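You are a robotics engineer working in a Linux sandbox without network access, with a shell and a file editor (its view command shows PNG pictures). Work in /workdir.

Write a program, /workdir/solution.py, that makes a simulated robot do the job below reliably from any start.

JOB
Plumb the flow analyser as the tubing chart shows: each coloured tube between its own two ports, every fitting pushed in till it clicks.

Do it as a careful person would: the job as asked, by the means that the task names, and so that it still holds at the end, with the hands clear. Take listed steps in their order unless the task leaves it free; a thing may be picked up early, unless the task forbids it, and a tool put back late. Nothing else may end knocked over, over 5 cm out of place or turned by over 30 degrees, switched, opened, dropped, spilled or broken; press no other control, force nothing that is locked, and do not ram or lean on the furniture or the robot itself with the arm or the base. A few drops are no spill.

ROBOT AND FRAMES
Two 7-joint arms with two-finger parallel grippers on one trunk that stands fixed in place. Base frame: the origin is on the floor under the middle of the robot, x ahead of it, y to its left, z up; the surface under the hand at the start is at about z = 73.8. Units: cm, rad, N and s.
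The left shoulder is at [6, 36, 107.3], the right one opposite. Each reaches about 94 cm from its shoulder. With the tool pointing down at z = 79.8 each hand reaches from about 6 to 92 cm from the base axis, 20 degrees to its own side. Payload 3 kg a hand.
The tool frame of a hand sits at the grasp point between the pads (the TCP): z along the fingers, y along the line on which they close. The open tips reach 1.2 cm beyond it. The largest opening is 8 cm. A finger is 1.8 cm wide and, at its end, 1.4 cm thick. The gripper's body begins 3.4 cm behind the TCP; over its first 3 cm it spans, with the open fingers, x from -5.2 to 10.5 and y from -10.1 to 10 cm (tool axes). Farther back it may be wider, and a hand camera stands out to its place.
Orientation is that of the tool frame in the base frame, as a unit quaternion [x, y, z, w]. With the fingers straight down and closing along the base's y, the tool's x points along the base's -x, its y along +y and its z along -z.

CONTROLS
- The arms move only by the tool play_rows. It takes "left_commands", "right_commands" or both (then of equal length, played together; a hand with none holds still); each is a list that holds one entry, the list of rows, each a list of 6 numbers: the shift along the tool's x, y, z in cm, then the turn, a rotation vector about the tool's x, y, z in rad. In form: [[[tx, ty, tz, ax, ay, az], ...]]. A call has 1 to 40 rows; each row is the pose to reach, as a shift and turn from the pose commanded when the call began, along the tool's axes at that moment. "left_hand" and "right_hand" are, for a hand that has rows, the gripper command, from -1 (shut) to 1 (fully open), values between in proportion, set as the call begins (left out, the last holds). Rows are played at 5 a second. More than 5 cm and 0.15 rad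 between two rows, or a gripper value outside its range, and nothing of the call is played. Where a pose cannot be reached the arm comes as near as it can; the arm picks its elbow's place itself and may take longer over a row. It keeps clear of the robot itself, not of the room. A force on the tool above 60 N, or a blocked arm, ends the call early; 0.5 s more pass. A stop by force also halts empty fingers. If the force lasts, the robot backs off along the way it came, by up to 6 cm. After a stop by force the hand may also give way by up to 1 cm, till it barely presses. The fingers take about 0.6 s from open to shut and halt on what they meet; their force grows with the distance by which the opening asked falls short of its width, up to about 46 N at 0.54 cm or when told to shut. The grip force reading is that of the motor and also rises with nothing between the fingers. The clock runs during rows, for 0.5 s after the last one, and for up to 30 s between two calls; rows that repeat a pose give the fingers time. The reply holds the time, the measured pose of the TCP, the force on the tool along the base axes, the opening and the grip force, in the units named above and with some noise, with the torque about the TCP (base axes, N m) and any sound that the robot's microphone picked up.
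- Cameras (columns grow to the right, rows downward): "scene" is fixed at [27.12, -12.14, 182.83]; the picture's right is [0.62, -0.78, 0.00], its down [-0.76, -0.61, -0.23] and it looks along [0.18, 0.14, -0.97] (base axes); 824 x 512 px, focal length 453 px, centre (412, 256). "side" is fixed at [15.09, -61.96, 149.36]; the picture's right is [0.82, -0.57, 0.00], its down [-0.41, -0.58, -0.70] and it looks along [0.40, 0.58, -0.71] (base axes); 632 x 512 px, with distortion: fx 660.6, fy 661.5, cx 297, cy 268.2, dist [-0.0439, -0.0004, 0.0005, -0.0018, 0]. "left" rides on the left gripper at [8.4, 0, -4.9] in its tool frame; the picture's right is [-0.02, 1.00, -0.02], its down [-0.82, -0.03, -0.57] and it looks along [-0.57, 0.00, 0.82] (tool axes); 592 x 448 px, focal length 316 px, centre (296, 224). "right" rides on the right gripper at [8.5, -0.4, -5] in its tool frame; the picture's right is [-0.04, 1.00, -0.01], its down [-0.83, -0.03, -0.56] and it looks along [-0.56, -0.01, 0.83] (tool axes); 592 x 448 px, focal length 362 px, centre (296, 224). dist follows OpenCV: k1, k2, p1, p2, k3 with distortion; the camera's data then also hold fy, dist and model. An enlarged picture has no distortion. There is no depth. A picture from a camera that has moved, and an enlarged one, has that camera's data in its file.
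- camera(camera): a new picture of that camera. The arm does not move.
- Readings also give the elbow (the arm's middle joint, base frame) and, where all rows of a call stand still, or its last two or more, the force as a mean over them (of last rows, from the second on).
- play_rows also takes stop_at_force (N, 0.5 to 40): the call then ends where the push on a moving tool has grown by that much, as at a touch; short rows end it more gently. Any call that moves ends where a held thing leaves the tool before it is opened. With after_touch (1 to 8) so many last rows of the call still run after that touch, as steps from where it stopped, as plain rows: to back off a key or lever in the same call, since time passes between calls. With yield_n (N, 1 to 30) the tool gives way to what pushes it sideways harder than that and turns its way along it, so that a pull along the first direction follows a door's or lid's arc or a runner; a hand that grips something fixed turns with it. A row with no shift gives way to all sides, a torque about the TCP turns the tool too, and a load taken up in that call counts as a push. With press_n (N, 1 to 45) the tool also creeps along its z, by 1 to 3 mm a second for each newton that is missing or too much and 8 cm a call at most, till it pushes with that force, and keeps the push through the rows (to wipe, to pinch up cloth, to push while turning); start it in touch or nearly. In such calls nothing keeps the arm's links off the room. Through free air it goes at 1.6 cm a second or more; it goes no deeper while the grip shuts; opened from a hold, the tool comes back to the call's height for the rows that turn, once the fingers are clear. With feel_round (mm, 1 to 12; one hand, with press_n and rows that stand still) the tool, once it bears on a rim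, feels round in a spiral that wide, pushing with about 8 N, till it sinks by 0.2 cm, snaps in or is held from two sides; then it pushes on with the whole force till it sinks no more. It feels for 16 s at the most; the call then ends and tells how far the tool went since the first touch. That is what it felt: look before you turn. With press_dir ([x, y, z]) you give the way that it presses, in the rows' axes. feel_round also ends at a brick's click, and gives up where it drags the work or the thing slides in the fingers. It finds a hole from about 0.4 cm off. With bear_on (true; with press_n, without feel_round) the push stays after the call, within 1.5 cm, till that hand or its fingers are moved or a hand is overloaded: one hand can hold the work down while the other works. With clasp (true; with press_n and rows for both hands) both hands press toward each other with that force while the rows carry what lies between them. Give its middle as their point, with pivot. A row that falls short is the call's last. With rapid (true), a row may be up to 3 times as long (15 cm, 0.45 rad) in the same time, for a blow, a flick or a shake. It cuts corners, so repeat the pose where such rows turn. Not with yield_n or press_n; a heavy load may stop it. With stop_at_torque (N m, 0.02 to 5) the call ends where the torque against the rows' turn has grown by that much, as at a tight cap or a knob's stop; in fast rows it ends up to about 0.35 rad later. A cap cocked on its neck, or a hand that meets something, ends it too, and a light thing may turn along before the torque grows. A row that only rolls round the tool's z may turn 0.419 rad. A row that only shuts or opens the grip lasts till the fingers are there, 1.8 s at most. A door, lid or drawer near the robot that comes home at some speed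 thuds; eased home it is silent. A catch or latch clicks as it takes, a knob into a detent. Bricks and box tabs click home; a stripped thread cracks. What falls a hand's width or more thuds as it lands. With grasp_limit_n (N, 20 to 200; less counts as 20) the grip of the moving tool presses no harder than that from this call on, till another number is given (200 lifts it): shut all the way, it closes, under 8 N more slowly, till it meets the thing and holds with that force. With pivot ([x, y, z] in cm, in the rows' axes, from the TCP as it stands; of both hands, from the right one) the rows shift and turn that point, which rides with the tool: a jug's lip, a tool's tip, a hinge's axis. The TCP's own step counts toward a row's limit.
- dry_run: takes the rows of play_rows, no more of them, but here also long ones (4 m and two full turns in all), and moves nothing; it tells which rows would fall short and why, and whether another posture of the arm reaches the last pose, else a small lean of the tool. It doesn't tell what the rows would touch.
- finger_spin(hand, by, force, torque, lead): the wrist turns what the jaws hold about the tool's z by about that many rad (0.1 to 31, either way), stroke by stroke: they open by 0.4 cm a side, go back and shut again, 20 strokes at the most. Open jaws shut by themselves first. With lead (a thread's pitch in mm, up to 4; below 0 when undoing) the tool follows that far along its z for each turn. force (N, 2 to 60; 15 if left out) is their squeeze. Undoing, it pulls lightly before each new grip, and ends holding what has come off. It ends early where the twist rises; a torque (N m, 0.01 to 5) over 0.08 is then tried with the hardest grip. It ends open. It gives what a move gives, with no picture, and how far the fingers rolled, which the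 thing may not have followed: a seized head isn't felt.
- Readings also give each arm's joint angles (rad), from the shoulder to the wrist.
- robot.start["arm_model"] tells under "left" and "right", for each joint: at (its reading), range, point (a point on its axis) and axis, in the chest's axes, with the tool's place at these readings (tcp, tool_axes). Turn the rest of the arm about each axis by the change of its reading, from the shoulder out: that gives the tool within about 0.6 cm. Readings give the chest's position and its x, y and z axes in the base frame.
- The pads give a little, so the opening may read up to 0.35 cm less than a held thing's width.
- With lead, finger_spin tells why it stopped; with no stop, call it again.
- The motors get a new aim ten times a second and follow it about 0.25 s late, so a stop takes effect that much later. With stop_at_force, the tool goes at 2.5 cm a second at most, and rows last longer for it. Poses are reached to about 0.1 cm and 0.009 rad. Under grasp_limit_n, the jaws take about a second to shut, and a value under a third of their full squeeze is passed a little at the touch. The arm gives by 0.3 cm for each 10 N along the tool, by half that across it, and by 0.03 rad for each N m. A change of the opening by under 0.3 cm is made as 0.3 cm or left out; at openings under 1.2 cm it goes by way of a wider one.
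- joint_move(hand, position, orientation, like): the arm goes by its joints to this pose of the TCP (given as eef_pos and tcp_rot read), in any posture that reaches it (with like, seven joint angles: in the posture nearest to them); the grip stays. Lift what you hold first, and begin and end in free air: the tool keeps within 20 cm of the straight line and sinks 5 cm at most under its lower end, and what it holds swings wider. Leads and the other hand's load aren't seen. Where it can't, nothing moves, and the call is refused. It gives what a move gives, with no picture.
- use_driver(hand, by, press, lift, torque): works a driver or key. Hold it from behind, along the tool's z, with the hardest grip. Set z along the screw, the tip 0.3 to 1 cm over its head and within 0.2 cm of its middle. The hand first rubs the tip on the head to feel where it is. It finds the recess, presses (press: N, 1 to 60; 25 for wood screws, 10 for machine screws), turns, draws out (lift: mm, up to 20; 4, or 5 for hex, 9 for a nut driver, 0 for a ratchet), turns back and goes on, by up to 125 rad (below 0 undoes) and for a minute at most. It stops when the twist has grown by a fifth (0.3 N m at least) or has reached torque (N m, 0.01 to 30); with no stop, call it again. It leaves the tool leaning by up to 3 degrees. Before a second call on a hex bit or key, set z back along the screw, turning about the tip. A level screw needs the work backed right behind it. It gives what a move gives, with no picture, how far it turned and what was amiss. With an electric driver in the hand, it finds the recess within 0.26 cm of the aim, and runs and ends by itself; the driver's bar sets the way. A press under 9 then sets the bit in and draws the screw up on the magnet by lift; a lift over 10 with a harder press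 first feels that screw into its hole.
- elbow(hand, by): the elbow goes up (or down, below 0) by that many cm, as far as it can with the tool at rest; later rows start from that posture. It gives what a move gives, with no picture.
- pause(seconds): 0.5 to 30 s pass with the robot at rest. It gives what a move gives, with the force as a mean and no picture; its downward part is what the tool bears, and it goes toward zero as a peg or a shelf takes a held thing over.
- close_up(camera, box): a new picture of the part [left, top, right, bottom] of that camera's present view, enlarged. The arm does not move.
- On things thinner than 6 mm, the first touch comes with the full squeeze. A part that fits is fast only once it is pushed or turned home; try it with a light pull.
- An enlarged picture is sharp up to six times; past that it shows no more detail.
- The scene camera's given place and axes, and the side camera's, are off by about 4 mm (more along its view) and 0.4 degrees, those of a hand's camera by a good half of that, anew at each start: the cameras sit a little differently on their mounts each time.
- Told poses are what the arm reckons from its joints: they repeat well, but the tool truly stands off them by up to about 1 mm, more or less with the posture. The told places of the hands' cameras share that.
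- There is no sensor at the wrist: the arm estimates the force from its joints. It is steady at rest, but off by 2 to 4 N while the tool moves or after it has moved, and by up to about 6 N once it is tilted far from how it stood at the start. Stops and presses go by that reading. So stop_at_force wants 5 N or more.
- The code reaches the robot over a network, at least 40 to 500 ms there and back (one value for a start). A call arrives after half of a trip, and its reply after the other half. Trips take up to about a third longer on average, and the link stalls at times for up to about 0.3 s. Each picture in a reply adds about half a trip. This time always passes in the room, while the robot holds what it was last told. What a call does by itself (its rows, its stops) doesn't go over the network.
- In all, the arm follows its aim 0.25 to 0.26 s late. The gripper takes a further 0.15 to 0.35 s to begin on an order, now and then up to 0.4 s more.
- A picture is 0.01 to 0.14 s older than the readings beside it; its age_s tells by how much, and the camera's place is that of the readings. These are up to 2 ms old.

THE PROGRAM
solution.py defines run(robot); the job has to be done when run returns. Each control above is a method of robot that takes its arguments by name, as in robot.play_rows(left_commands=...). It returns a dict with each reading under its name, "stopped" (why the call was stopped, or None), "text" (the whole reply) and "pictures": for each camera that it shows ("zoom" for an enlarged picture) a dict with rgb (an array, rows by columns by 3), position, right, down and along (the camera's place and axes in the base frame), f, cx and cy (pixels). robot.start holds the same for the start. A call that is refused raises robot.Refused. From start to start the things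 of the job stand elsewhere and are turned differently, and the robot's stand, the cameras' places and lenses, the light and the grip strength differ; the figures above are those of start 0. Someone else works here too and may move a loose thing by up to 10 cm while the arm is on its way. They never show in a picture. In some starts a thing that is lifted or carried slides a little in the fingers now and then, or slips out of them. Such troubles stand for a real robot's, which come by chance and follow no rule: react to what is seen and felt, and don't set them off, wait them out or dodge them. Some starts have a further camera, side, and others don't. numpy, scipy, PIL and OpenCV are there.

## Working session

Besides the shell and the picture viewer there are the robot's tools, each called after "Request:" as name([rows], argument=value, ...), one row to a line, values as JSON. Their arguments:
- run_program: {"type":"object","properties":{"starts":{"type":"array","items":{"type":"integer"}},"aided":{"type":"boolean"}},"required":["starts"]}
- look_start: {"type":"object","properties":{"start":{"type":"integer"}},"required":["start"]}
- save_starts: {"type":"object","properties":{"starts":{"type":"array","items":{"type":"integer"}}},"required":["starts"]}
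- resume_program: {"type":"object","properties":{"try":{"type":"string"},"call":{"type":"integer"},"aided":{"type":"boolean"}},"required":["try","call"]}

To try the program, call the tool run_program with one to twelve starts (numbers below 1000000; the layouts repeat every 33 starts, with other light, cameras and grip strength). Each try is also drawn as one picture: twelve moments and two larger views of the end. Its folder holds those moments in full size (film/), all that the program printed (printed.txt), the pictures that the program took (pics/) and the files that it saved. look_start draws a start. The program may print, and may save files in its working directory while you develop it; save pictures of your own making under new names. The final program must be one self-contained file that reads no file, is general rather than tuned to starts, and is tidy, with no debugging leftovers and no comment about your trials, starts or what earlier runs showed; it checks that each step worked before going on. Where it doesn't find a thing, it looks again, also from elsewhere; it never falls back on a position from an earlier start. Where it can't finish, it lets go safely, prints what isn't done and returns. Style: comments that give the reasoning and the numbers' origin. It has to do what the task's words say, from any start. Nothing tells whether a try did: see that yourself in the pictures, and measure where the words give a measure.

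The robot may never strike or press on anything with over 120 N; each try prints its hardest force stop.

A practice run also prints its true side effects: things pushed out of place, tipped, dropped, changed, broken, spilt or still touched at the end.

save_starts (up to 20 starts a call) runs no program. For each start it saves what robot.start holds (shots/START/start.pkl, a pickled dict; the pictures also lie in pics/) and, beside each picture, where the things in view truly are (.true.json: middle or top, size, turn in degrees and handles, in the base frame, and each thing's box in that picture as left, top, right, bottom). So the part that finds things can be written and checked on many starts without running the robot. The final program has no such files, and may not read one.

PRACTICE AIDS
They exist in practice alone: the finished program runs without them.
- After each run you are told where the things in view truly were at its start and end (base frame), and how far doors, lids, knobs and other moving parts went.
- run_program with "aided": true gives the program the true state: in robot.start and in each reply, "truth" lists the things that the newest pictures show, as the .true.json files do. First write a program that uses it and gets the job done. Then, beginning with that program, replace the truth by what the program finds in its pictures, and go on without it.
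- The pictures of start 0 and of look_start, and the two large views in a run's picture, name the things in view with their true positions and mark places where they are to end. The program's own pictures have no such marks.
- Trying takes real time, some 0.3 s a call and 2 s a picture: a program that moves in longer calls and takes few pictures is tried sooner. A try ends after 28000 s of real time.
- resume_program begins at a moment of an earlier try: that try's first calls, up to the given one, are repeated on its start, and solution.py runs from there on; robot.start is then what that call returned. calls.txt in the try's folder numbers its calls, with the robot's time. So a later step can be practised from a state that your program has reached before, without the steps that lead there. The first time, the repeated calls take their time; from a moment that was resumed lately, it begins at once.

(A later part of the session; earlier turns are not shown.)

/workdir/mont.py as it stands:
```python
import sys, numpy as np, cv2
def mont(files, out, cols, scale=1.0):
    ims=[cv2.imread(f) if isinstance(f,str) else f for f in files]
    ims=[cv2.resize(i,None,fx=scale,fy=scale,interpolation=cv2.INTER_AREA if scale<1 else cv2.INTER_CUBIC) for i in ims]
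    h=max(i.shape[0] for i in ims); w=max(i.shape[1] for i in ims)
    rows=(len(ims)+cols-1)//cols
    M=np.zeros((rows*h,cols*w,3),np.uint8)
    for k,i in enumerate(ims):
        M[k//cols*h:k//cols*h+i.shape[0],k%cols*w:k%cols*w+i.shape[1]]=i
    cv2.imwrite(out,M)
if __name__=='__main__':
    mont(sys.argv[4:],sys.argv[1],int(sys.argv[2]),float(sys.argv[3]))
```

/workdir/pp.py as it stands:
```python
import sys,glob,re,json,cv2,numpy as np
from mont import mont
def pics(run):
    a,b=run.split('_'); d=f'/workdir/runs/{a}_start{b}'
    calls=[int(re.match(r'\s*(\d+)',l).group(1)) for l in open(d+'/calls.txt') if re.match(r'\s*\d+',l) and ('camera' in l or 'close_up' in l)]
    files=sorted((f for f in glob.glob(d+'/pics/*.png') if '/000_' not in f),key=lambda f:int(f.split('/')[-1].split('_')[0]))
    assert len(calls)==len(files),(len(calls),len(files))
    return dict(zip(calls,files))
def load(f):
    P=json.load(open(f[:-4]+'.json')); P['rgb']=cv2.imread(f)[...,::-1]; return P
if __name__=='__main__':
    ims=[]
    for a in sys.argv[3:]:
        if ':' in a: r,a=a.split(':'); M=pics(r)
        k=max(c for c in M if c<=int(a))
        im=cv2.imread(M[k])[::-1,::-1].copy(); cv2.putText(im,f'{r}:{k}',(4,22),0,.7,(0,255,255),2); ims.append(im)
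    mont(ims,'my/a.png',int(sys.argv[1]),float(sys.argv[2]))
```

```bash
cd /workdir && for r in 035_start140 035_start135; do echo $r; awk '{ if ($4=="camera") printf " C%s ",$1; else if ($4=="close_up") printf " Z%s ",$1; else if ($4=="play_rows") printf "."; else if ($4!="pause") printf " %s ",$4 } END {print ""}' runs/$r/calls.txt; done; python3 - <<'E'
from pp import *
ims=[]
for r in ('035_140','035_135'):
    M=pics(r); K=list(M)[-10:]
    for k in (K[1],K[5]):
        im=cv2.imread(M[k])[::-1,::-1].copy(); cv2.putText(im,f'{r}:{k}',(4,22),0,.7,(0,255,255),2); ims.append(im)
mont(ims,'my/end35.png',2,1)
E
```

```text
035_start140
. C3 . C6 .. C10 . C13 . C16 .. C20 . C23 . C26 .. C30 . joint_move . C35 .. C39 .. C43 .. C47 .......... Z59 .................. C79 . C82 .. C86 ...... Z94 ................... C115 .. C119 .. C123 .. C127 ......... C138 .. C142 . C145 .. C149 ........... Z162 ...................... C186 . C189 .. C193 ........ Z203 .................. C223 .. C227 . C230 .. C234 ........... Z247 .................. C267 . C270 .. C274 ...... Z282 ................... C303 .. C307 .. C311 . C314 .. C318 ........... Z331 .................. C351 . C354 .. C358 ...... Z366 .......... Z378 ..................................... C417 .. C421 .. C425 .. C429 .. C433 ............ Z447 .................. C467 . C470 .. C474 ...... Z482 ................... C503 . C506 . C509 . C512 . C515 . C518 .. C522 . C525 . C528 . C531 .
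035_start135
. C3 . C6 .. C10 .. C14 . C17 .. C21 .. C25 .. C29 .. C33 . C36 .. C40 .. C44 .. C48 .......... Z60 .................. joint_move . C82 . C85 .. C89 ...... Z97 .................. C117 .. C121 . C124 .. C128 .......... Z140 .................. C160 . C163 .. C167 ...... Z175 ................... C196 .. C200 .. C204 .. C208 .. C212 . joint_move .. C218 .. C222 . C225 .. C229 .. C233 .. C237 .. C241 .. C245 .. C249 ............ C263 .. C267 .. C271 .. C275 ............ Z289 .................. C309 . joint_move . C314 .. C318 ...... Z326 ................... C347 .. C351 .. C355 .. C359 ........... Z372 ................. C391 . C394 .. C398 ...... Z406 ................... C427 . joint_move .. C433 . C436 .. C440 ............ Z454 ................... C475 . C478 .. C482 ...... Z490 .................. C510 . C513 . C516 . C519 . C522 . C525 . C528 .. C532 . C535 . C538 .
```

View /workdir/my/end35.png

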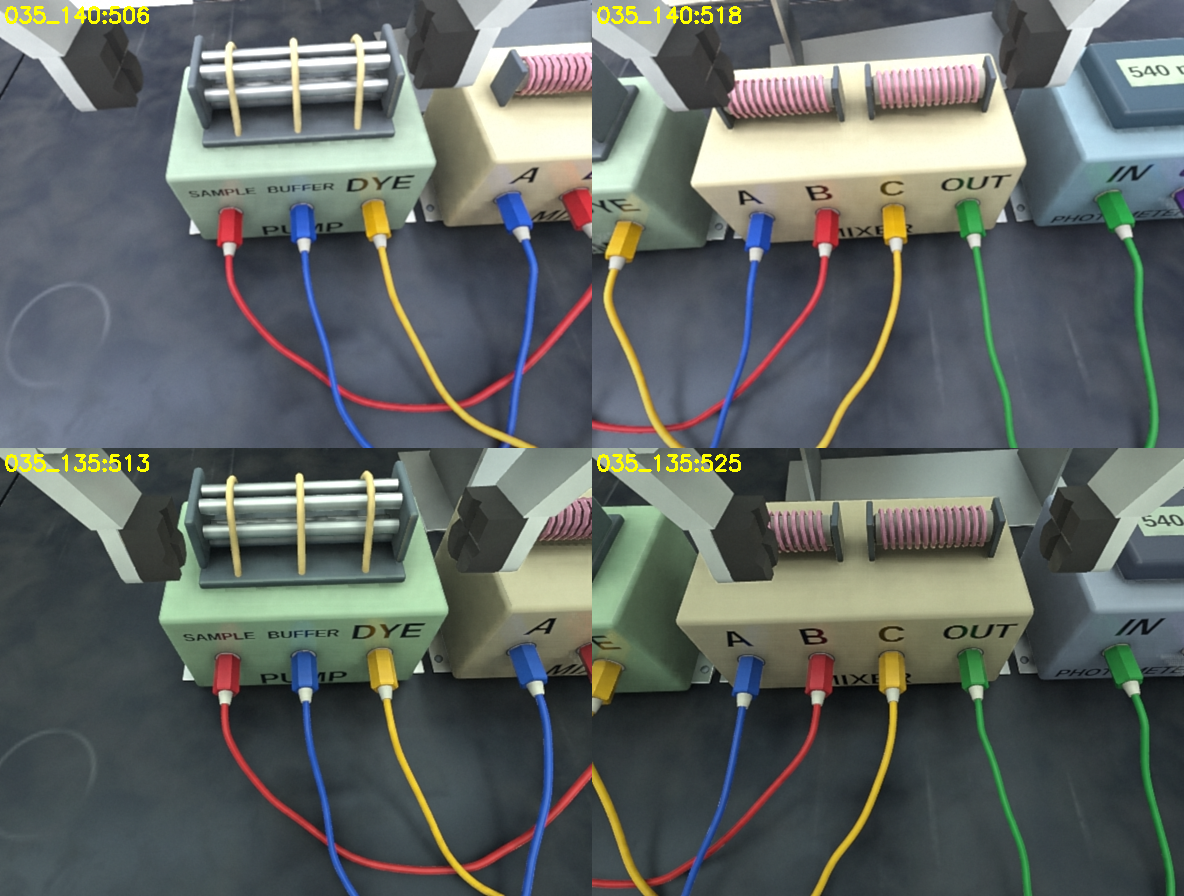

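Request:
run_program(starts=[143,144,145,146,147,148,149,150,151,154,157,168])

```text
start 143: the program ran to its end; ended at 879 s after 463 calls; force stops 0; side effects: none; picture: runs/036_start143/film.png
truly, at the start (base frame, cm): red analyser tube middle [56.2, 3.9, 73.8]; red tube fitting middle [66.8, 7.5, 74.1], turned -93.0 degrees; red tube fitting middle [66.3, -0.9, 74.1], turned -93.0 degrees; blue analyser tube middle [48.9, -19.7, 73.7]; blue tube fitting middle [55.3, -10.6, 74.1], turned -57.0 degrees; blue tube fitting middle [59.8, -17.7, 74.1], turned -57.0 degrees; yellow analyser tube middle [50.2, 34.7, 73.7]; yellow tube fitting middle [61.3, 36.2, 74.1], turned -104.0 degrees; yellow tube fitting middle [59.2, 28.1, 74.1], turned -104.0 degrees; green analyser tube middle [54.8, -30.1, 73.7]; green tube fitting middle [65.9, -30.3, 74.1], turned -113.0 degrees; green tube fitting middle [62.6, -38.0, 74.1], turned -113.0 degrees; purple analyser tube middle [54.5, -0.9, 73.7]; purple tube fitting middle [65.0, 2.8, 74.1], turned -92.0 degrees; purple tube fitting middle [64.7, -5.6, 74.1], turned -93.0 degrees
truly, at the end (base frame, cm): red analyser tube middle [66.3, 18.3, 75.6]; red tube fitting middle [74.5, 30.2, 77.9], turned -91.0 degrees; red tube fitting middle [74.1, 5.9, 77.9], turned -91.0 degrees; blue analyser tube middle [64.7, 18.1, 75.5]; blue tube fitting middle [74.4, 25.4, 77.9], turned -91.0 degrees; blue tube fitting middle [74.1, 10.3, 77.9], turned -91.0 degrees; yellow analyser tube middle [64.9, 11.3, 75.9]; yellow tube fitting middle [74.3, 20.6, 77.9], turned -91.0 degrees; yellow tube fitting middle [74.0, 1.4, 77.9], turned -91.0 degrees; green analyser tube middle [63.9, -8.7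, 75.6]; green tube fitting middle [73.9, -3.5, 77.9], turned -91.0 degrees; green tube fitting middle [73.7, -14.0, 77.9], turned -91.0 degrees; purple analyser tube middle [63.6, -24.8, 75.6]; purple tube fitting middle [73.6, -19.2, 77.9], turned -91.0 degrees; purple tube fitting middle [73.4, -30.6, 77.9], turned -91.0 degrees
All ten fittings are home.

start 144: the program ran to its end; ended at 961 s after 483 calls; force stops 0; side effects: none; picture: runs/036_start144/film.png
truly, at the start (base frame, cm): red analyser tube middle [54.2, -3.3, 75.0]; red tube fitting middle [63.9, 2.6, 75.5], turned -81.0 degrees; red tube fitting middle [65.2, -5.7, 75.5], turned -81.0 degrees; blue analyser tube middle [47.3, -31.3, 75.3]; blue tube fitting middle [58.0, -29.9, 75.5], turned -100.0 degrees; blue tube fitting middle [56.6, -38.2, 75.5], turned -100.0 degrees; yellow analyser tube middle [49.0, 20.9, 75.0]; yellow tube fitting middle [60.1, 22.8, 75.5], turned -102.0 degrees; yellow tube fitting middle [58.3, 14.6, 75.5], turned -102.0 degrees; green analyser tube middle [38.9, -34.5, 75.0]; green tube fitting middle [49.5, -38.3, 75.5], turned -131.0 degrees; green tube fitting middle [44.0, -44.6, 75.5], turned -131.0 degrees; purple analyser tube middle [52.5, -21.5, 75.0]; purple tube fitting middle [63.2, -17.9, 75.5], turned -93.0 degrees; purple tube fitting middle [62.7, -26.3, 75.5], turned -93.0 degrees
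truly, at the end (base frame, cm): red analyser tube middle [60.3, 5.0, 77.0]; red tube fitting middle [69.4, 16.4, 79.5], turned -95.0 degrees; red tube fitting middle [67.1, -8.0, 79.5], turned -95.0 degrees; blue analyser tube middle [58.7, 5.6, 77.1]; blue tube fitting middle [68.9, 11.2, 79.5], turned -95.0 degrees; blue tube fitting middle [67.6, -3.2, 79.5], turned -95.0 degrees; yellow analyser tube middle [58.4, -2.5, 77.1]; yellow tube fitting middle [68.4, 6.0, 79.5], turned -95.0 degrees; yellow tube fitting middle [66.7, -12.8, 79.5], turned -95.0 degrees; green analyser tube middle [55.7, -22.6, 77.1]; green tube fitting middle [66.2, -18.2, 79.6], turned -96.0 degrees; green tube fitting middle [65.3, -27.9, 79.5], turned -95.0 degrees; purple analyser tube middle [54.3, -37.9, 77.1]; purple tube fitting middle [64.8, -33.4, 79.5], turned -95.0 degrees; purple tube fitting middle [63.7, -44.6, 79.5], turned -95.0 degrees; amber link tube middle [66.0, 67.7, 77.4], turned -100.0 degrees
All ten fittings are home.

start 145: the program ran to its end; ended at 899 s after 466 calls; force stops 0; side effects: none; picture: runs/036_start145/film.png
truly, at the start (base frame, cm): red analyser tube middle [45.5, 15.3, 73.6]; red tube fitting middle [54.2, 22.6, 74.1], turned -72.0 degrees; red tube fitting middle [56.8, 14.6, 74.1], turned -72.0 degrees; blue analyser tube middle [40.8, -6.0, 73.6]; blue tube fitting middle [48.0, 2.6, 74.1], turned -61.0 degrees; blue tube fitting middle [52.0, -4.7, 74.1], turned -61.0 degrees; yellow analyser tube middle [53.0, 43.3, 73.6]; yellow tube fitting middle [63.9, 46.5, 74.1], turned -96.0 degrees; yellow tube fitting middle [63.1, 38.1, 74.1], turned -96.0 degrees; green analyser tube middle [47.8,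 -20.4, 73.6]; green tube fitting middle [54.8, -11.5, 74.1], turned -60.0 degrees; green tube fitting middle [59.0, -18.8, 74.1], turned -60.0 degrees; purple analyser tube middle [53.8, 0.8, 73.6]; purple tube fitting middle [64.3, 4.2, 74.1], turned -90.0 degrees; purple tube fitting middle [64.4, -4.2, 74.1], turned -90.0 degrees
truly, at the end (base frame, cm): red analyser tube middle [59.1, 23.9, 75.6]; red tube fitting middle [65.9, 36.6, 78.1], turned -84.0 degrees; red tube fitting middle [68.2, 12.2, 78.1], turned -85.0 degrees; blue analyser tube middle [57.3, 23.5, 75.7]; blue tube fitting middle [66.4, 31.4, 78.1], turned -84.0 degrees; blue tube fitting middle [67.8, 17.0, 78.1], turned -86.0 degrees; yellow analyser tube middle [58.6, 16.1, 75.6]; yellow tube fitting middle [66.9, 26.3, 78.1], turned -85.0 degrees; yellow tube fitting middle [68.7, 7.5, 78.1], turned -85.0 degrees; green analyser tube middle [59.7, -3.4, 75.7]; green tube fitting middle [69.2, 2.1, 78.1], turned -85.0 degrees; green tube fitting middle [70.1, -7.6, 78.1], turned -85.0 degrees; purple analyser tube middle [61.2, -19.2, 75.7]; purple tube fitting middle [70.7, -13.1, 78.1], turned -85.0 degrees; purple tube fitting middle [71.8, -24.3, 78.1], turned -84.0 degrees
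All ten fittings are home.

start 146: the program ran to its end; ended at 1005 s after 479 calls; force stops 0; side effects: none; picture: runs/036_start146/film.png
truly, at the start (base frame, cm): red analyser tube middle [45.5, 3.8, 74.2]; red tube fitting middle [54.9, 10.0, 74.6], turned -79.0 degrees; red tube fitting middle [56.4, 1.7, 74.6], turned -78.0 degrees; blue analyser tube middle [46.4, -22.4, 74.2]; blue tube fitting middle [57.5, -21.7, 74.6], turned -108.0 degrees; blue tube fitting middle [54.9, -29.6, 74.6], turned -108.0 degrees; yellow analyser tube middle [51.0, 17.6, 74.2]; yellow tube fitting middle [59.9, 24.3, 74.6], turned -75.0 degrees; yellow tube fitting middle [62.1, 16.2, 74.6], turned -75.0 degrees; green analyser tube middle [51.2, -33.6, 74.2]; green tube fitting middle [62.4, -36.6, 74.6], turned -133.0 degrees; green tube fitting middle [56.6, -42.8, 74.6], turned -133.0 degrees; purple analyser tube middle [54.1, 3.7, 74.2]; purple tube fitting middle [65.3, 3.9, 74.6], turned -111.0 degrees; purple tube fitting middle [62.2, -4.0, 74.6], turned -111.0 degrees; tubing chart middle [91.6, -1.8, 90.6], turned -94.0 degrees
truly, at the end (base frame, cm): red analyser tube middle [62.6, 11.9, 76.0]; red tube fitting middle [71.6, 23.3, 78.3], turned -94.0 degrees; red tube fitting middle [69.7, -0.9, 78.3], turned -95.0 degrees; blue analyser tube middle [61.0, 12.3, 76.3]; blue tube fitting middle [71.2, 18.5, 78.3], turned -95.0 degrees; blue tube fitting middle [70.0, 3.5, 78.3], turned -95.0 degrees; yellow analyser tube middle [61.0, 5.2, 76.0]; yellow tube fitting middle [70.8, 13.7, 78.3], turned -94.0 degrees; yellow tube fitting middle [69.3, -5.4, 78.4], turned -95.0 degrees; green analyser tube middle [58.7,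 -15.6, 76.0]; green tube fitting middle [68.9, -10.3, 78.3], turned -95.0 degrees; green tube fitting middle [68.1, -20.8, 78.3], turned -94.0 degrees; purple analyser tube middle [57.4, -30.7, 76.1]; purple tube fitting middle [67.7, -26.0, 78.3], turned -95.0 degrees; purple tube fitting middle [66.8, -37.3, 78.4], turned -94.0 degrees
All ten fittings are home.

start 147: the program ran to its end; ended at 989 s after 501 calls; force stops 0; side effects: none; picture: runs/036_start147/film.png
truly, at the start (base frame, cm): red analyser tube middle [57.5, 2.8, 74.8]; red tube fitting middle [64.8, 11.5, 75.2], turned -62.0 degrees; red tube fitting middle [68.7, 4.1, 75.2], turned -62.0 degrees; blue analyser tube middle [65.1, -22.7, 74.8]; blue tube fitting middle [74.3, -16.2, 75.2], turned -76.0 degrees; blue tube fitting middle [76.3, -24.3, 75.2], turned -76.0 degrees; yellow analyser tube middle [59.8, 25.7, 74.8]; yellow tube fitting middle [71.1, 26.0, 75.2], turned -111.0 degrees; yellow tube fitting middle [68.2, 18.1, 75.2], turned -111.0 degrees; green analyser tube middle [68.1, -45.0, 74.8]; green tube fitting middle [78.4, -40.4, 75.2], turned -88.0 degrees; green tube fitting middle [78.7, -48.8, 75.2], turned -88.0 degrees; purple analyser tube middle [62.0, -8.6, 74.8]; purple tube fitting middle [70.0, -0.7, 75.2], turned -67.0 degrees; purple tube fitting middle [73.3, -8.4, 75.2], turned -67.0 degrees
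truly, at the end (base frame, cm): red analyser tube middle [70.1, 11.4, 76.9]; red tube fitting middle [77.6, 24.0, 79.2], turned -86.0 degrees; red tube fitting middle [78.8, -0.4, 79.2], turned -87.0 degrees; blue analyser tube middle [68.8, 12.2, 78.4]; blue tube fitting middle [77.8, 18.9, 79.2], turned 95.0 degrees; blue tube fitting middle [78.6, 4.3, 79.3], turned 98.0 degrees; yellow analyser tube middle [69.4, 3.9, 76.7]; yellow tube fitting middle [78.1, 13.8, 79.2], turned -86.0 degrees; yellow tube fitting middle [79.1, -5.1, 79.2], turned -88.0 degrees; green analyser tube middle [69.6, -16.0, 76.9]; green tube fitting middle [79.3, -10.4, 79.3], turned -87.0 degrees; green tube fitting middle [79.8, -20.3, 79.2], turned -87.0 degrees; purple analyser tube middle [70.4, -32.0, 76.9]; purple tube fitting middle [80.1, -25.8, 79.2], turned -87.0 degrees; purple tube fitting middle [80.7, -37.0, 79.2], turned -87.0 degrees
All ten fittings are home.

start 148: the program ran to its end; ended at 923 s after 456 calls; force stops 0; side effects: none; picture: runs/036_start148/film.png
truly, at the start (base frame, cm): red analyser tube middle [51.2, 9.5, 73.4]; red tube fitting middle [59.5, 17.0, 73.8], turned -70.0 degrees; red tube fitting middle [62.4, 9.1, 73.8], turned -70.0 degrees; blue analyser tube middle [49.6, -17.7, 73.4]; blue tube fitting middle [58.2, -10.5, 73.8], turned -72.0 degrees; blue tube fitting middle [60.7, -18.5, 73.8], turned -72.0 degrees; yellow analyser tube middle [43.7, 31.6, 73.4]; yellow tube fitting middle [54.9, 31.0, 73.8], turned -115.0 degrees; yellow tube fitting middle [51.3, 23.4, 73.8], turned -115.0 degrees; green analyser tube middle [62.3, -31.9, 73.4]; green tube fitting middle [72.5, -27.2, 73.8], turned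 -87.0 degrees; green tube fitting middle [72.9, -35.6, 73.8], turned -87.0 degrees; purple analyser tube middle [57.1, -0.7, 73.4]; purple tube fitting middle [68.1, 1.2, 73.8], turned -102.0 degrees; purple tube fitting middle [66.3, -7.0, 73.8], turned -102.0 degrees
truly, at the end (base frame, cm): red analyser tube middle [63.6, 19.5, 75.3]; red tube fitting middle [70.3, 32.3, 77.6], turned -83.0 degrees; red tube fitting middle [73.0, 8.1, 77.6], turned -84.0 degrees; blue analyser tube middle [62.0, 19.2, 75.2]; blue tube fitting middle [70.8, 27.5, 77.6], turned -84.0 degrees; blue tube fitting middle [72.5, 12.6, 77.6], turned -84.0 degrees; yellow analyser tube middle [63.2, 12.3, 75.6]; yellow tube fitting middle [71.4, 22.6, 77.6], turned -83.0 degrees; yellow tube fitting middle [73.5, 3.6, 77.6], turned -84.0 degrees; green analyser tube middle [64.8, -7.9, 75.3]; green tube fitting middle [74.0, -1.4, 77.6], turned -83.0 degrees; green tube fitting middle [75.2, -11.7, 77.6], turned -83.0 degrees; purple analyser tube middle [66.5, -23.5, 75.3]; purple tube fitting middle [75.7, -16.9, 77.6], turned -84.0 degrees; purple tube fitting middle [77.0, -28.2, 77.6], turned -84.0 degrees
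All ten fittings are home.

start 149: the program ran to its end; ended at 889 s after 476 calls; force stops 0; side effects: none; picture: runs/036_start149/film.png
truly, at the start (base frame, cm): red analyser tube middle [52.4, 11.7, 74.0]; red tube fitting middle [60.3, 18.7, 74.4], turned -76.0 degrees; red tube fitting middle [64.4, 10.9, 74.4], turned -75.0 degrees; blue analyser tube middle [54.0, -1.4, 74.0]; blue tube fitting middle [64.7, 2.3, 74.4], turned -93.0 degrees; blue tube fitting middle [64.3, -6.1, 74.4], turned -93.0 degrees; yellow analyser tube middle [54.0, 52.7, 74.0]; yellow tube fitting middle [65.1, 50.5, 74.4], turned -123.0 degrees; yellow tube fitting middle [60.5, 43.5, 74.4], turned -123.0 degrees; green analyser tube middle [55.4, -23.4, 74.0]; green tube fitting middle [65.7, -18.8, 74.4], turned -88.0 degrees; green tube fitting middle [66.0, -27.2, 74.4], turned -88.0 degrees; purple analyser tube middle [50.9, 9.5, 74.1]; purple tube fitting middle [60.9, 14.8, 74.4], turned -84.0 degrees; purple tube fitting middle [61.7, 6.4, 74.4], turned -84.0 degrees
truly, at the end (base frame, cm): red analyser tube middle [61.2, 29.7, 76.5]; red tube fitting middle [68.6, 42.4, 78.5], turned -85.0 degrees; red tube fitting middle [70.3, 18.0, 78.5], turned -87.0 degrees; blue analyser tube middle [59.8, 29.4, 75.8]; blue tube fitting middle [68.9, 37.3, 78.5], turned -86.0 degrees; blue tube fitting middle [70.0, 22.7, 78.5], turned -86.0 degrees; yellow analyser tube middle [60.6, 22.2, 76.4]; yellow tube fitting middle [69.3, 32.1, 78.5], turned -86.0 degrees; yellow tube fitting middle [70.7, 13.3, 78.5], turned -86.0 degrees; green analyser tube middle [61.5, 2.2, 76.1]; green tube fitting middle [71.1, 7.9, 78.5], turned -86.0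 degrees; green tube fitting middle [71.8, -1.9, 78.5], turned -86.0 degrees; purple analyser tube middle [62.6, -13.7, 76.1]; purple tube fitting middle [72.2, -7.4, 78.5], turned -86.0 degrees; purple tube fitting middle [73.0, -18.6, 78.5], turned -86.0 degrees
All ten fittings are home.

start 150: the program ran to its end; ended at 854 s after 467 calls; force stops 0; side effects: none; picture: runs/036_start150/film.png
truly, at the start (base frame, cm): red analyser tube middle [42.9, 4.3, 74.5]; red tube fitting middle [52.0, 11.0, 75.0], turned -76.0 degrees; red tube fitting middle [54.1, 2.9, 74.9], turned -76.0 degrees; blue analyser tube middle [55.4, -19.5, 74.5]; blue tube fitting middle [64.8, -13.3, 74.9], turned -78.0 degrees; blue tube fitting middle [66.5, -21.5, 74.9], turned -78.0 degrees; yellow analyser tube middle [47.1, 26.3, 74.5]; yellow tube fitting middle [58.0, 29.0, 74.9], turned -98.0 degrees; yellow tube fitting middle [56.8, 20.7, 74.9], turned -98.0 degrees; green analyser tube middle [41.2, -32.2, 74.5]; green tube fitting middle [49.8, -25.0, 74.9], turned -72.0 degrees; green tube fitting middle [52.5, -32.8, 74.9], turned -71.0 degrees; purple analyser tube middle [54.2, 8.8, 74.5]; purple tube fitting middle [65.4, 10.4, 74.9], turned -104.0 degrees; purple tube fitting middle [63.4, 2.3, 74.9], turned -104.0 degrees; tubing chart middle [96.5, -7.3, 91.3], turned -93.0 degrees
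truly, at the end (base frame, cm): red analyser tube middle [62.4, 21.4, 76.7]; red tube fitting middle [71.0, 33.3, 78.9], turned -91.0 degrees; red tube fitting middle [70.2, 8.9, 78.9], turned -93.0 degrees; blue analyser tube middle [60.9, 20.8, 76.6]; blue tube fitting middle [70.8, 28.2, 79.0], turned -92.0 degrees; blue tube fitting middle [70.3, 13.6, 79.0], turned -92.0 degrees; yellow analyser tube middle [61.1, 14.0, 76.4]; yellow tube fitting middle [70.7, 23.1, 78.9], turned -91.0 degrees; yellow tube fitting middle [70.0, 4.2, 78.9], turned -92.0 degrees; green analyser tube middle [59.7, -5.9, 76.6]; green tube fitting middle [69.8, -1.1, 79.0], turned -92.0 degrees; green tube fitting middle [69.5, -11.0, 78.9], turned -92.0 degrees; purple analyser tube middle [59.2, -22.0, 76.3]; purple tube fitting middle [69.3, -16.5, 78.9], turned -91.0 degrees; purple tube fitting middle [68.9, -27.8, 78.9], turned -92.0 degrees
All ten fittings are home.

start 151: the program ran to its end; ended at 856 s after 469 calls; force stops 0; side effects: none; picture: runs/036_start151/film.png
truly, at the start (base frame, cm): red analyser tube middle [55.1, 13.2, 73.3]; red tube fitting middle [66.0, 15.8, 73.7], turned -99.0 degrees; red tube fitting middle [64.6, 7.5, 73.7], turned -99.0 degrees; blue analyser tube middle [43.9, -15.4, 73.3]; blue tube fitting middle [54.8, -12.7, 73.7], turned -98.0 degrees; blue tube fitting middle [53.6, -21.0, 73.7], turned -98.0 degrees; yellow analyser tube middle [48.6, 25.2, 73.3]; yellow tube fitting middle [59.6, 27.3, 73.7], turned -101.0 degrees; yellow tube fitting middle [58.0, 19.1, 73.7], turned -101.0 degrees; green analyser tube middle [49.5, -25.5, 73.3]; green tube fitting middle [60.5, -22.4, 73.7], turned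 -98.0 degrees; green tube fitting middle [59.2, -30.8, 73.7], turned -98.0 degrees; purple analyser tube middle [51.7, -1.3, 73.3]; purple tube fitting middle [62.5, 1.7, 73.7], turned -96.0 degrees; purple tube fitting middle [61.6, -6.6, 73.7], turned -96.0 degrees
truly, at the end (base frame, cm): red analyser tube middle [64.7, 14.5, 75.1]; red tube fitting middle [73.7, 26.0, 77.5], turned -93.0 degrees; red tube fitting middle [71.9, 1.8, 77.5], turned -95.0 degrees; blue analyser tube middle [63.1, 14.3, 75.2]; blue tube fitting middle [73.3, 21.2, 77.5], turned -94.0 degrees; blue tube fitting middle [72.2, 6.3, 77.5], turned -94.0 degrees; yellow analyser tube middle [63.1, 7.8, 75.2]; yellow tube fitting middle [73.0, 16.3, 77.5], turned -93.0 degrees; yellow tube fitting middle [71.5, -2.7, 77.5], turned -95.0 degrees; green analyser tube middle [60.8, -12.8, 75.2]; green tube fitting middle [71.1, -7.8, 77.5], turned -94.0 degrees; green tube fitting middle [70.3, -18.1, 77.5], turned -94.0 degrees; purple analyser tube middle [59.7, -27.7, 75.4]; purple tube fitting middle [69.9, -23.3, 77.5], turned -94.0 degrees; purple tube fitting middle [69.1, -34.7, 77.5], turned -94.0 degrees
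All ten fittings are home.

start 154: the program ran to its end; ended at 891 s after 460 calls; force stops 0; side effects: none; picture: runs/036_start154/film.png
truly, at the start (base frame, cm): red analyser tube middle [48.5, 20.4, 74.7]; red tube fitting middle [59.5, 19.5, 75.1], turned -114.0 degrees; red tube fitting middle [56.9, 14.4, 75.1], turned -104.0 degrees; blue analyser tube middle [52.2, -17.9, 74.7]; blue tube fitting middle [59.1, -10.4, 75.1], turned -55.0 degrees; blue tube fitting middle [63.9, -17.2, 75.1], turned -55.0 degrees; yellow analyser tube middle [54.4, 29.5, 74.7]; yellow tube fitting middle [62.9, 36.8, 75.1], turned -73.0 degrees; yellow tube fitting middle [65.5, 28.8, 75.1], turned -71.0 degrees; green analyser tube middle [41.1, -22.9, 74.7]; green tube fitting middle [52.1, -25.2, 75.1], turned -124.0 degrees; green tube fitting middle [47.4, -32.2, 75.1], turned -124.0 degrees; purple analyser tube middle [51.6, 6.7, 74.7]; purple tube fitting middle [62.5, 4.4, 75.1], turned -124.0 degrees; purple tube fitting middle [57.8, -2.6, 75.1], turned -124.0 degrees; tubing chart middle [89.9, -8.7, 90.3], turned -93.0 degrees
truly, at the end (base frame, cm): red analyser tube middle [62.7, 21.2, 76.5]; red tube fitting middle [71.7, 32.7, 78.9], turned -93.0 degrees; red tube fitting middle [69.9, 8.4, 78.9], turned -95.0 degrees; blue analyser tube middle [61.5, 22.5, 76.7]; blue tube fitting middle [71.4, 27.8, 78.9], turned -94.0 degrees; blue tube fitting middle [70.2, 12.9, 78.9], turned -95.0 degrees; yellow analyser tube middle [61.2, 14.2, 76.6]; yellow tube fitting middle [71.0, 23.0, 78.9], turned -94.0 degrees; yellow tube fitting middle [69.6, 3.9, 78.9], turned -95.0 degrees; green analyser tube middle [58.9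, -5.7, 76.7]; green tube fitting middle [69.2, -1.1, 78.9], turned -94.0 degrees; green tube fitting middle [68.4, -11.4, 78.9], turned -94.0 degrees; purple analyser tube middle [57.7, -21.3, 76.7]; purple tube fitting middle [68.0, -16.7, 78.9], turned -94.0 degrees; purple tube fitting middle [67.1, -28.0, 78.9], turned -94.0 degrees
All ten fittings are home.

start 157: the program ran to its end; ended at 841 s after 471 calls; force stops 0; side effects: none; picture: runs/036_start157/film.png
truly, at the start (base frame, cm): red analyser tube middle [56.5, -0.5, 74.5]; red tube fitting middle [67.3, 2.8, 74.9], turned -95.0 degrees; red tube fitting middle [66.5, -5.6, 74.9], turned -95.0 degrees; blue analyser tube middle [50.8, -25.6, 74.5]; blue tube fitting middle [61.7, -28.3, 74.9], turned -126.0 degrees; blue tube fitting middle [56.8, -35.1, 74.9], turned -126.0 degrees; yellow analyser tube middle [46.5, 13.7, 74.5]; yellow tube fitting middle [56.3, 19.3, 74.9], turned -82.0 degrees; yellow tube fitting middle [57.4, 10.9, 74.9], turned -82.0 degrees; green analyser tube middle [48.3, -38.6, 74.5]; green tube fitting middle [59.3, -40.7, 74.9], turned -123.0 degrees; green tube fitting middle [54.8, -47.8, 74.9], turned -123.0 degrees; purple analyser tube middle [56.1, -14.9, 74.5]; purple tube fitting middle [66.6, -10.9, 74.9], turned -91.0 degrees; purple tube fitting middle [66.4, -19.3, 74.9], turned -91.0 degrees
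truly, at the end (base frame, cm): red analyser tube middle [64.9, 4.7, 76.3]; red tube fitting middle [73.7, 16.2, 78.9], turned -93.0 degrees; red tube fitting middle [72.0, -8.1, 78.9], turned -95.0 degrees; blue analyser tube middle [63.1, 4.5, 76.6]; blue tube fitting middle [73.3, 11.2, 78.9], turned -94.0 degrees; blue tube fitting middle [72.4, -3.5, 78.9], turned -94.0 degrees; yellow analyser tube middle [63.1, -2.6, 76.6]; yellow tube fitting middle [73.0, 6.1, 78.9], turned -94.0 degrees; yellow tube fitting middle [71.7, -12.8, 78.9], turned -94.0 degrees; green analyser tube middle [61.1, -22.6, 76.5]; green tube fitting middle [71.4, -18.0, 78.9], turned -93.0 degrees; green tube fitting middle [70.7, -28.0, 78.9], turned -94.0 degrees; purple analyser tube middle [60.0, -38.3, 76.5]; purple tube fitting middle [70.3, -33.4, 78.9], turned -94.0 degrees; purple tube fitting middle [69.6, -44.7, 78.8], turned -94.0 degrees; amber link tube middle [68.3, 66.8, 77.0], turned -94.0 degrees
All ten fittings are home.

start 168: the program ran to its end; ended at 1012 s after 527 calls; force stops 0; side effects: none; picture: runs/036_start168/film.png
truly, at the start (base frame, cm): red analyser tube middle [51.1, 29.6, 73.8]; red tube fitting middle [62.0, 27.0, 74.2], turned -124.0 degrees; red tube fitting middle [57.3, 20.2, 74.1], turned -125.0 degrees; blue analyser tube middle [45.1, -9.4, 73.7]; blue tube fitting middle [51.4, -0.1, 74.1], turned -56.0 degrees; blue tube fitting middle [56.1, -7.0, 74.1], turned -56.0 degrees; yellow analyser tube middle [54.2, 36.0, 73.8]; yellow tube fitting middle [63.0, 42.8, 74.1], turned -75.0 degrees; yellow tube fitting middle [65.6, 34.7, 74.1], turned -75.0 degrees; green analyser tube middle [52.9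, -25.1, 73.7]; green tube fitting middle [60.7, -16.9, 74.1], turned -66.0 degrees; green tube fitting middle [64.1, -24.6, 74.1], turned -66.0 degrees; purple analyser tube middle [54.1, 11.2, 73.7]; purple tube fitting middle [65.4, 11.4, 74.1], turned -111.0 degrees; purple tube fitting middle [62.5, 3.6, 74.1], turned -111.0 degrees
truly, at the end (base frame, cm): red analyser tube middle [61.6, 29.2, 75.7]; red tube fitting middle [69.0, 41.5, 78.2], turned -86.0 degrees; red tube fitting middle [70.2, 17.2, 78.1], turned -88.0 degrees; blue analyser tube middle [59.9, 28.6, 75.8]; blue tube fitting middle [69.3, 36.5, 78.1], turned -88.0 degrees; blue tube fitting middle [70.0, 21.9, 78.1], turned -87.0 degrees; yellow analyser tube middle [60.8, 21.5, 75.7]; yellow tube fitting middle [69.5, 31.3, 78.1], turned -87.0 degrees; yellow tube fitting middle [70.4, 12.4, 78.2], turned -87.0 degrees; green analyser tube middle [61.0, 1.1, 75.7]; green tube fitting middle [70.7, 7.1, 78.1], turned -87.0 degrees; green tube fitting middle [71.1, -2.7, 78.1], turned -87.0 degrees; purple analyser tube middle [61.7, -14.4, 75.7]; purple tube fitting middle [71.4, -8.2, 78.1], turned -87.0 degrees; purple tube fitting middle [71.9, -19.5, 78.1], turned -87.0 degrees
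All ten fittings are home.
```

```bash
cd /workdir && cmp solution.py my/final_035.py && cmp solution.py runs/036_start147/solution.py && echo same; awk '{ if ($4=="camera") printf " C%s ",$1; else if ($4=="close_up") printf " Z%s ",$1; else if ($4=="play_rows") printf "."; else if ($4!="pause") printf " %s ",$4 } END {print ""}' runs/036_start147/calls.txt; python3 - <<'E'
from pp import *
ims=[]
r='036_147'; M=pics(r); K=list(M)[-10:]
for k in (K[1],K[2],K[3],K[4]):
    im=cv2.imread(M[k])[::-1,::-1].copy(); cv2.putText(im,f'{r}:{k}',(4,22),0,.7,(0,255,255),2); ims.append(im)
mont(ims,'my/end147.png',2,1)
E
```

```text
same
. C3 . C6 .. C10 .. C14 . C17 .. C21 .. C25 . C28 . C31 .. C35 .. C39 . C42 .. C46 .......... Z58 ................. C77 . C80 .. C84 ...... Z92 ................... C113 .. C117 .. C121 .. C125 ........... Z138 ................... C159 .. C163 .. C167 ...... Z175 .................... C197 .. C201 .. C205 .. C209 ........... Z222 ................... C243 .. C247 .. C251 ...... Z259 ..................... C282 .. C286 . C289 .. C293 ................. C312 .. C316 .. C320 .. C324 .......... Z336 .................. C356 . C359 .. C363 ...... Z371 .................... C393 .. C397 . C400 .. C404 ........... Z417 ................. C436 . C439 .. C443 ...... Z451 ................... C472 . C475 . C478 . C481 .. C485 . C488 . C491 . C494 . C497 . C500 .
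```

View /workdir/my/end147.png

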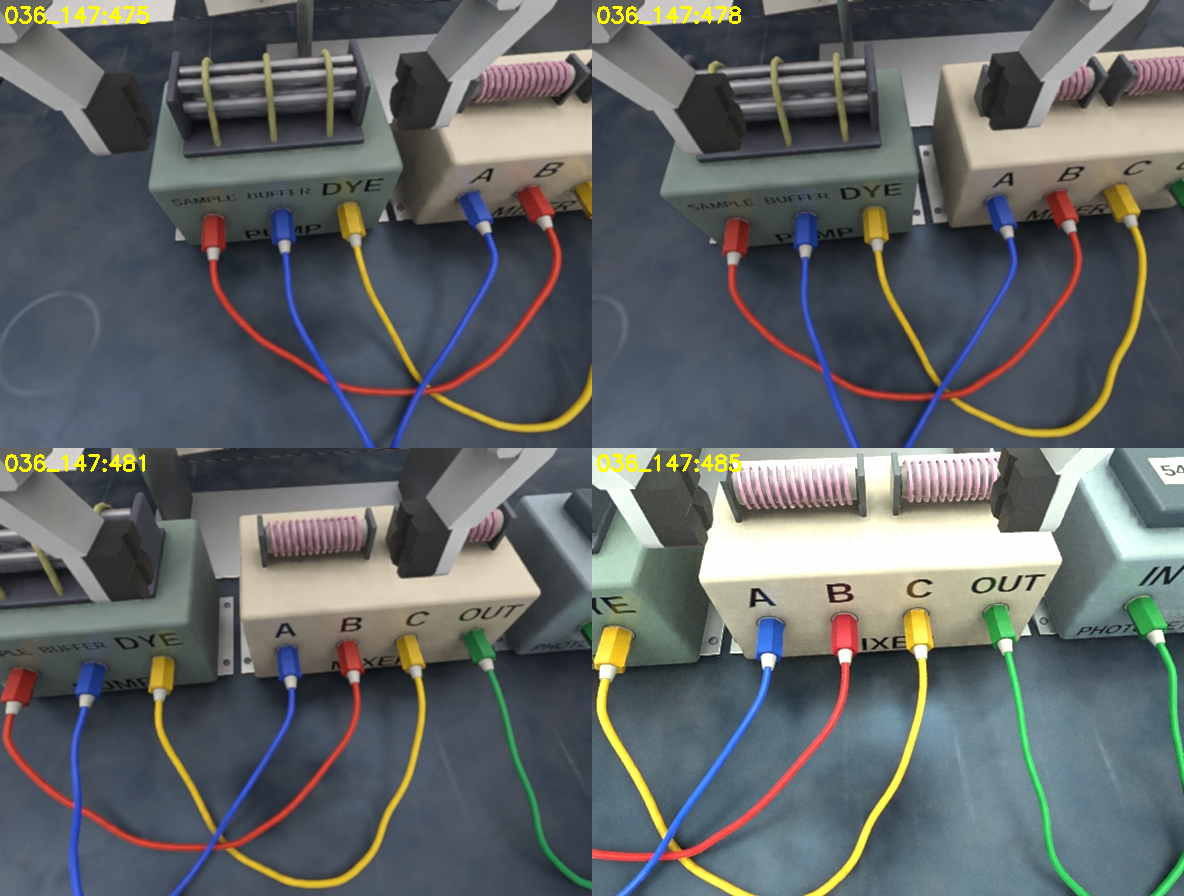

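View /workdir/runs/036_start147/film.png

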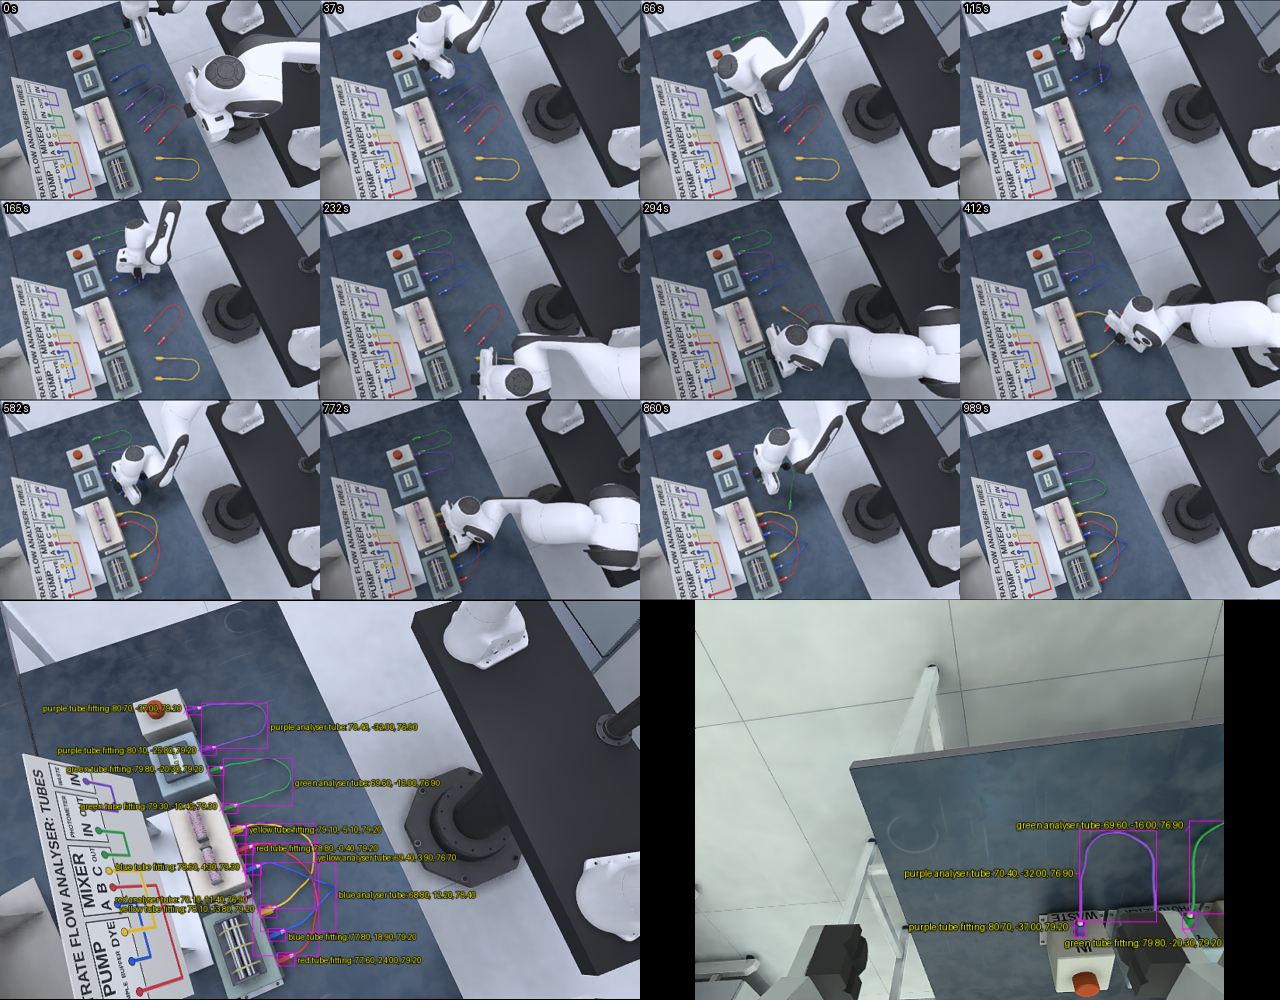

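```bash
cd /workdir && cmp solution.py my/final_035.py && echo "tested file in place"; grep -n -i -E 'dbg|chaos|truth|pickle|imwrite|open\(' solution.py; cat runs/03[56]_*/printed.txt | sort | uniq -c
```

```text
tested file in place
     24 All ten fittings are home.
      1 blue tube: stopped in row 2 (left hand): the held thing left the tool; the commanded pose is now the measured one
      2 yellow tube: there is no room to take the fitting
```

```bash
cd /workdir && ls runs/036_start147/film; python3 - <<'E'
from pp import *
import glob
r='036_147'; M=pics(r); ims=[]
for k in (35,39,117,286,312,356,393,397,436):
    im=cv2.imread(M[k])[::-1,::-1].copy(); cv2.putText(im,f'{r}:{k}',(4,22),0,.7,(0,255,255),2); ims.append(im)
mont(ims,'my/blue147.png',3,0.9)
E
```

```text
00_0s.png
01_37s.png
02_66s.png
03_115s.png
04_165s.png
05_232s.png
06_294s.png
07_412s.png
08_582s.png
09_772s.png
10_860s.png
11_989s.png
```

View /workdir/my/blue147.png

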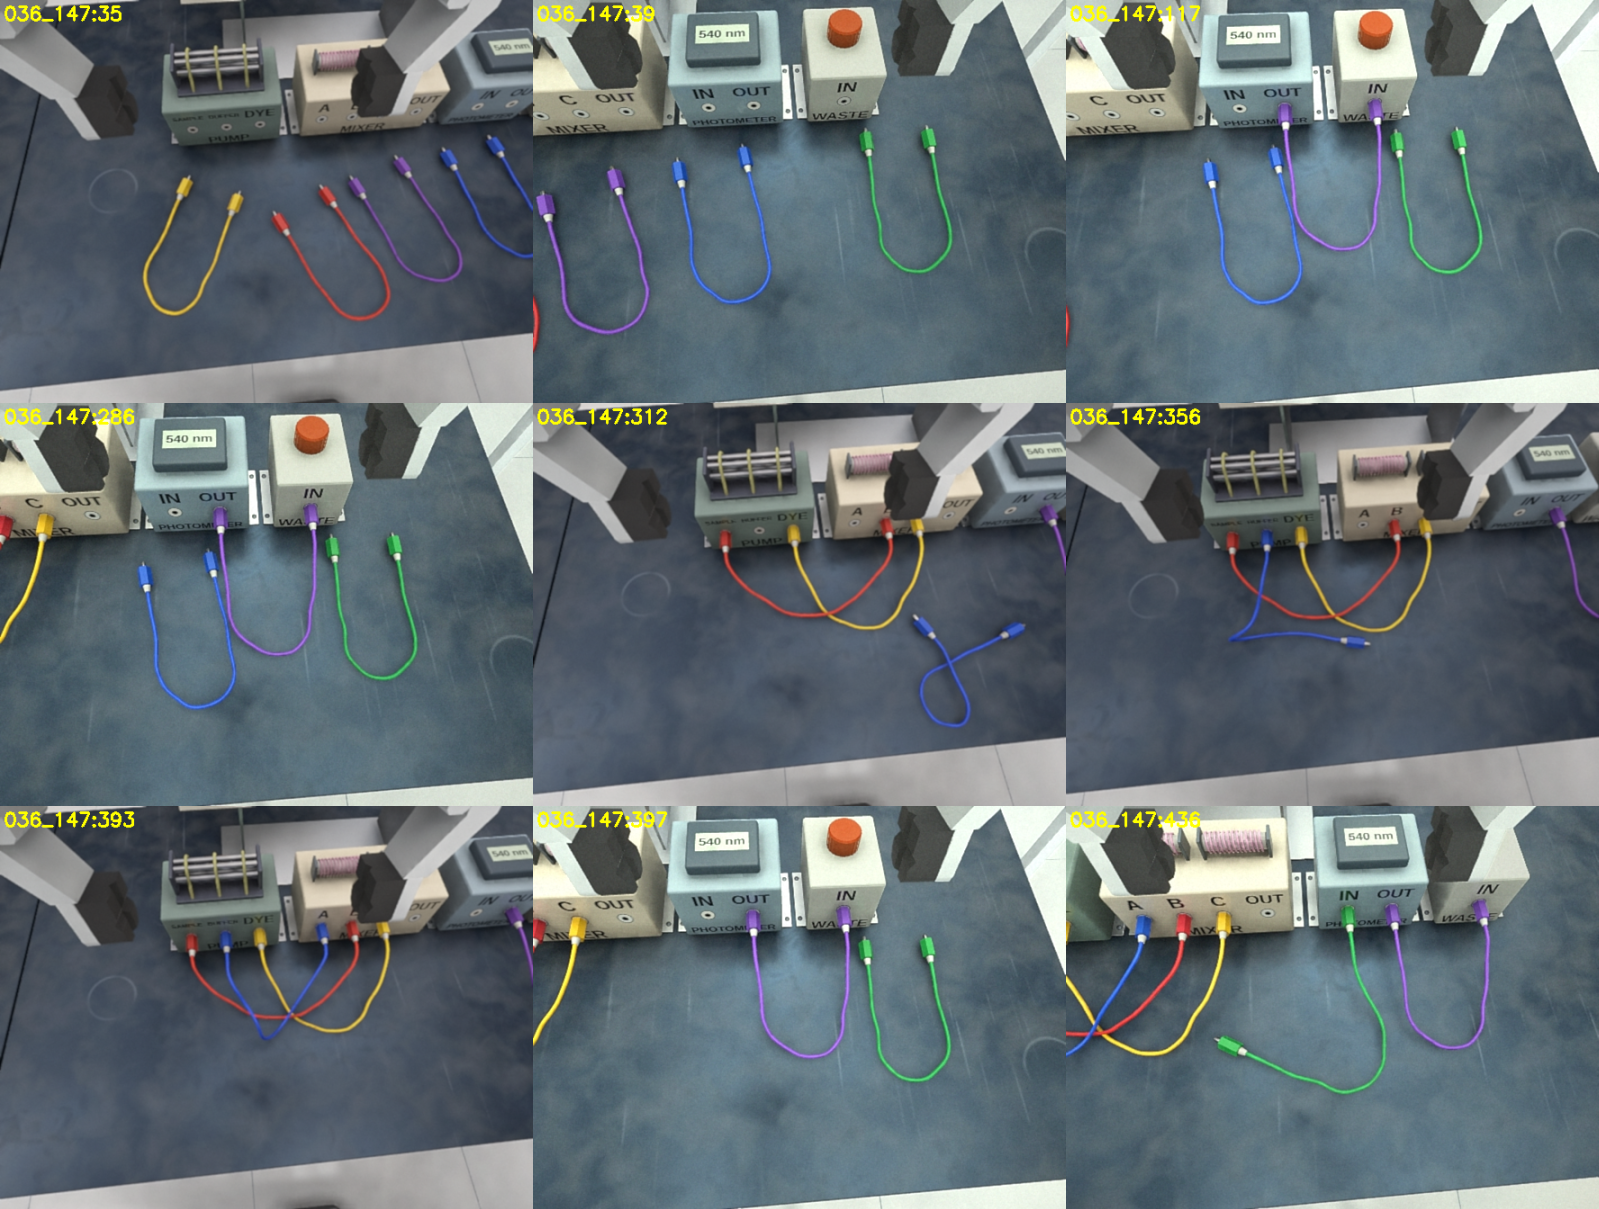

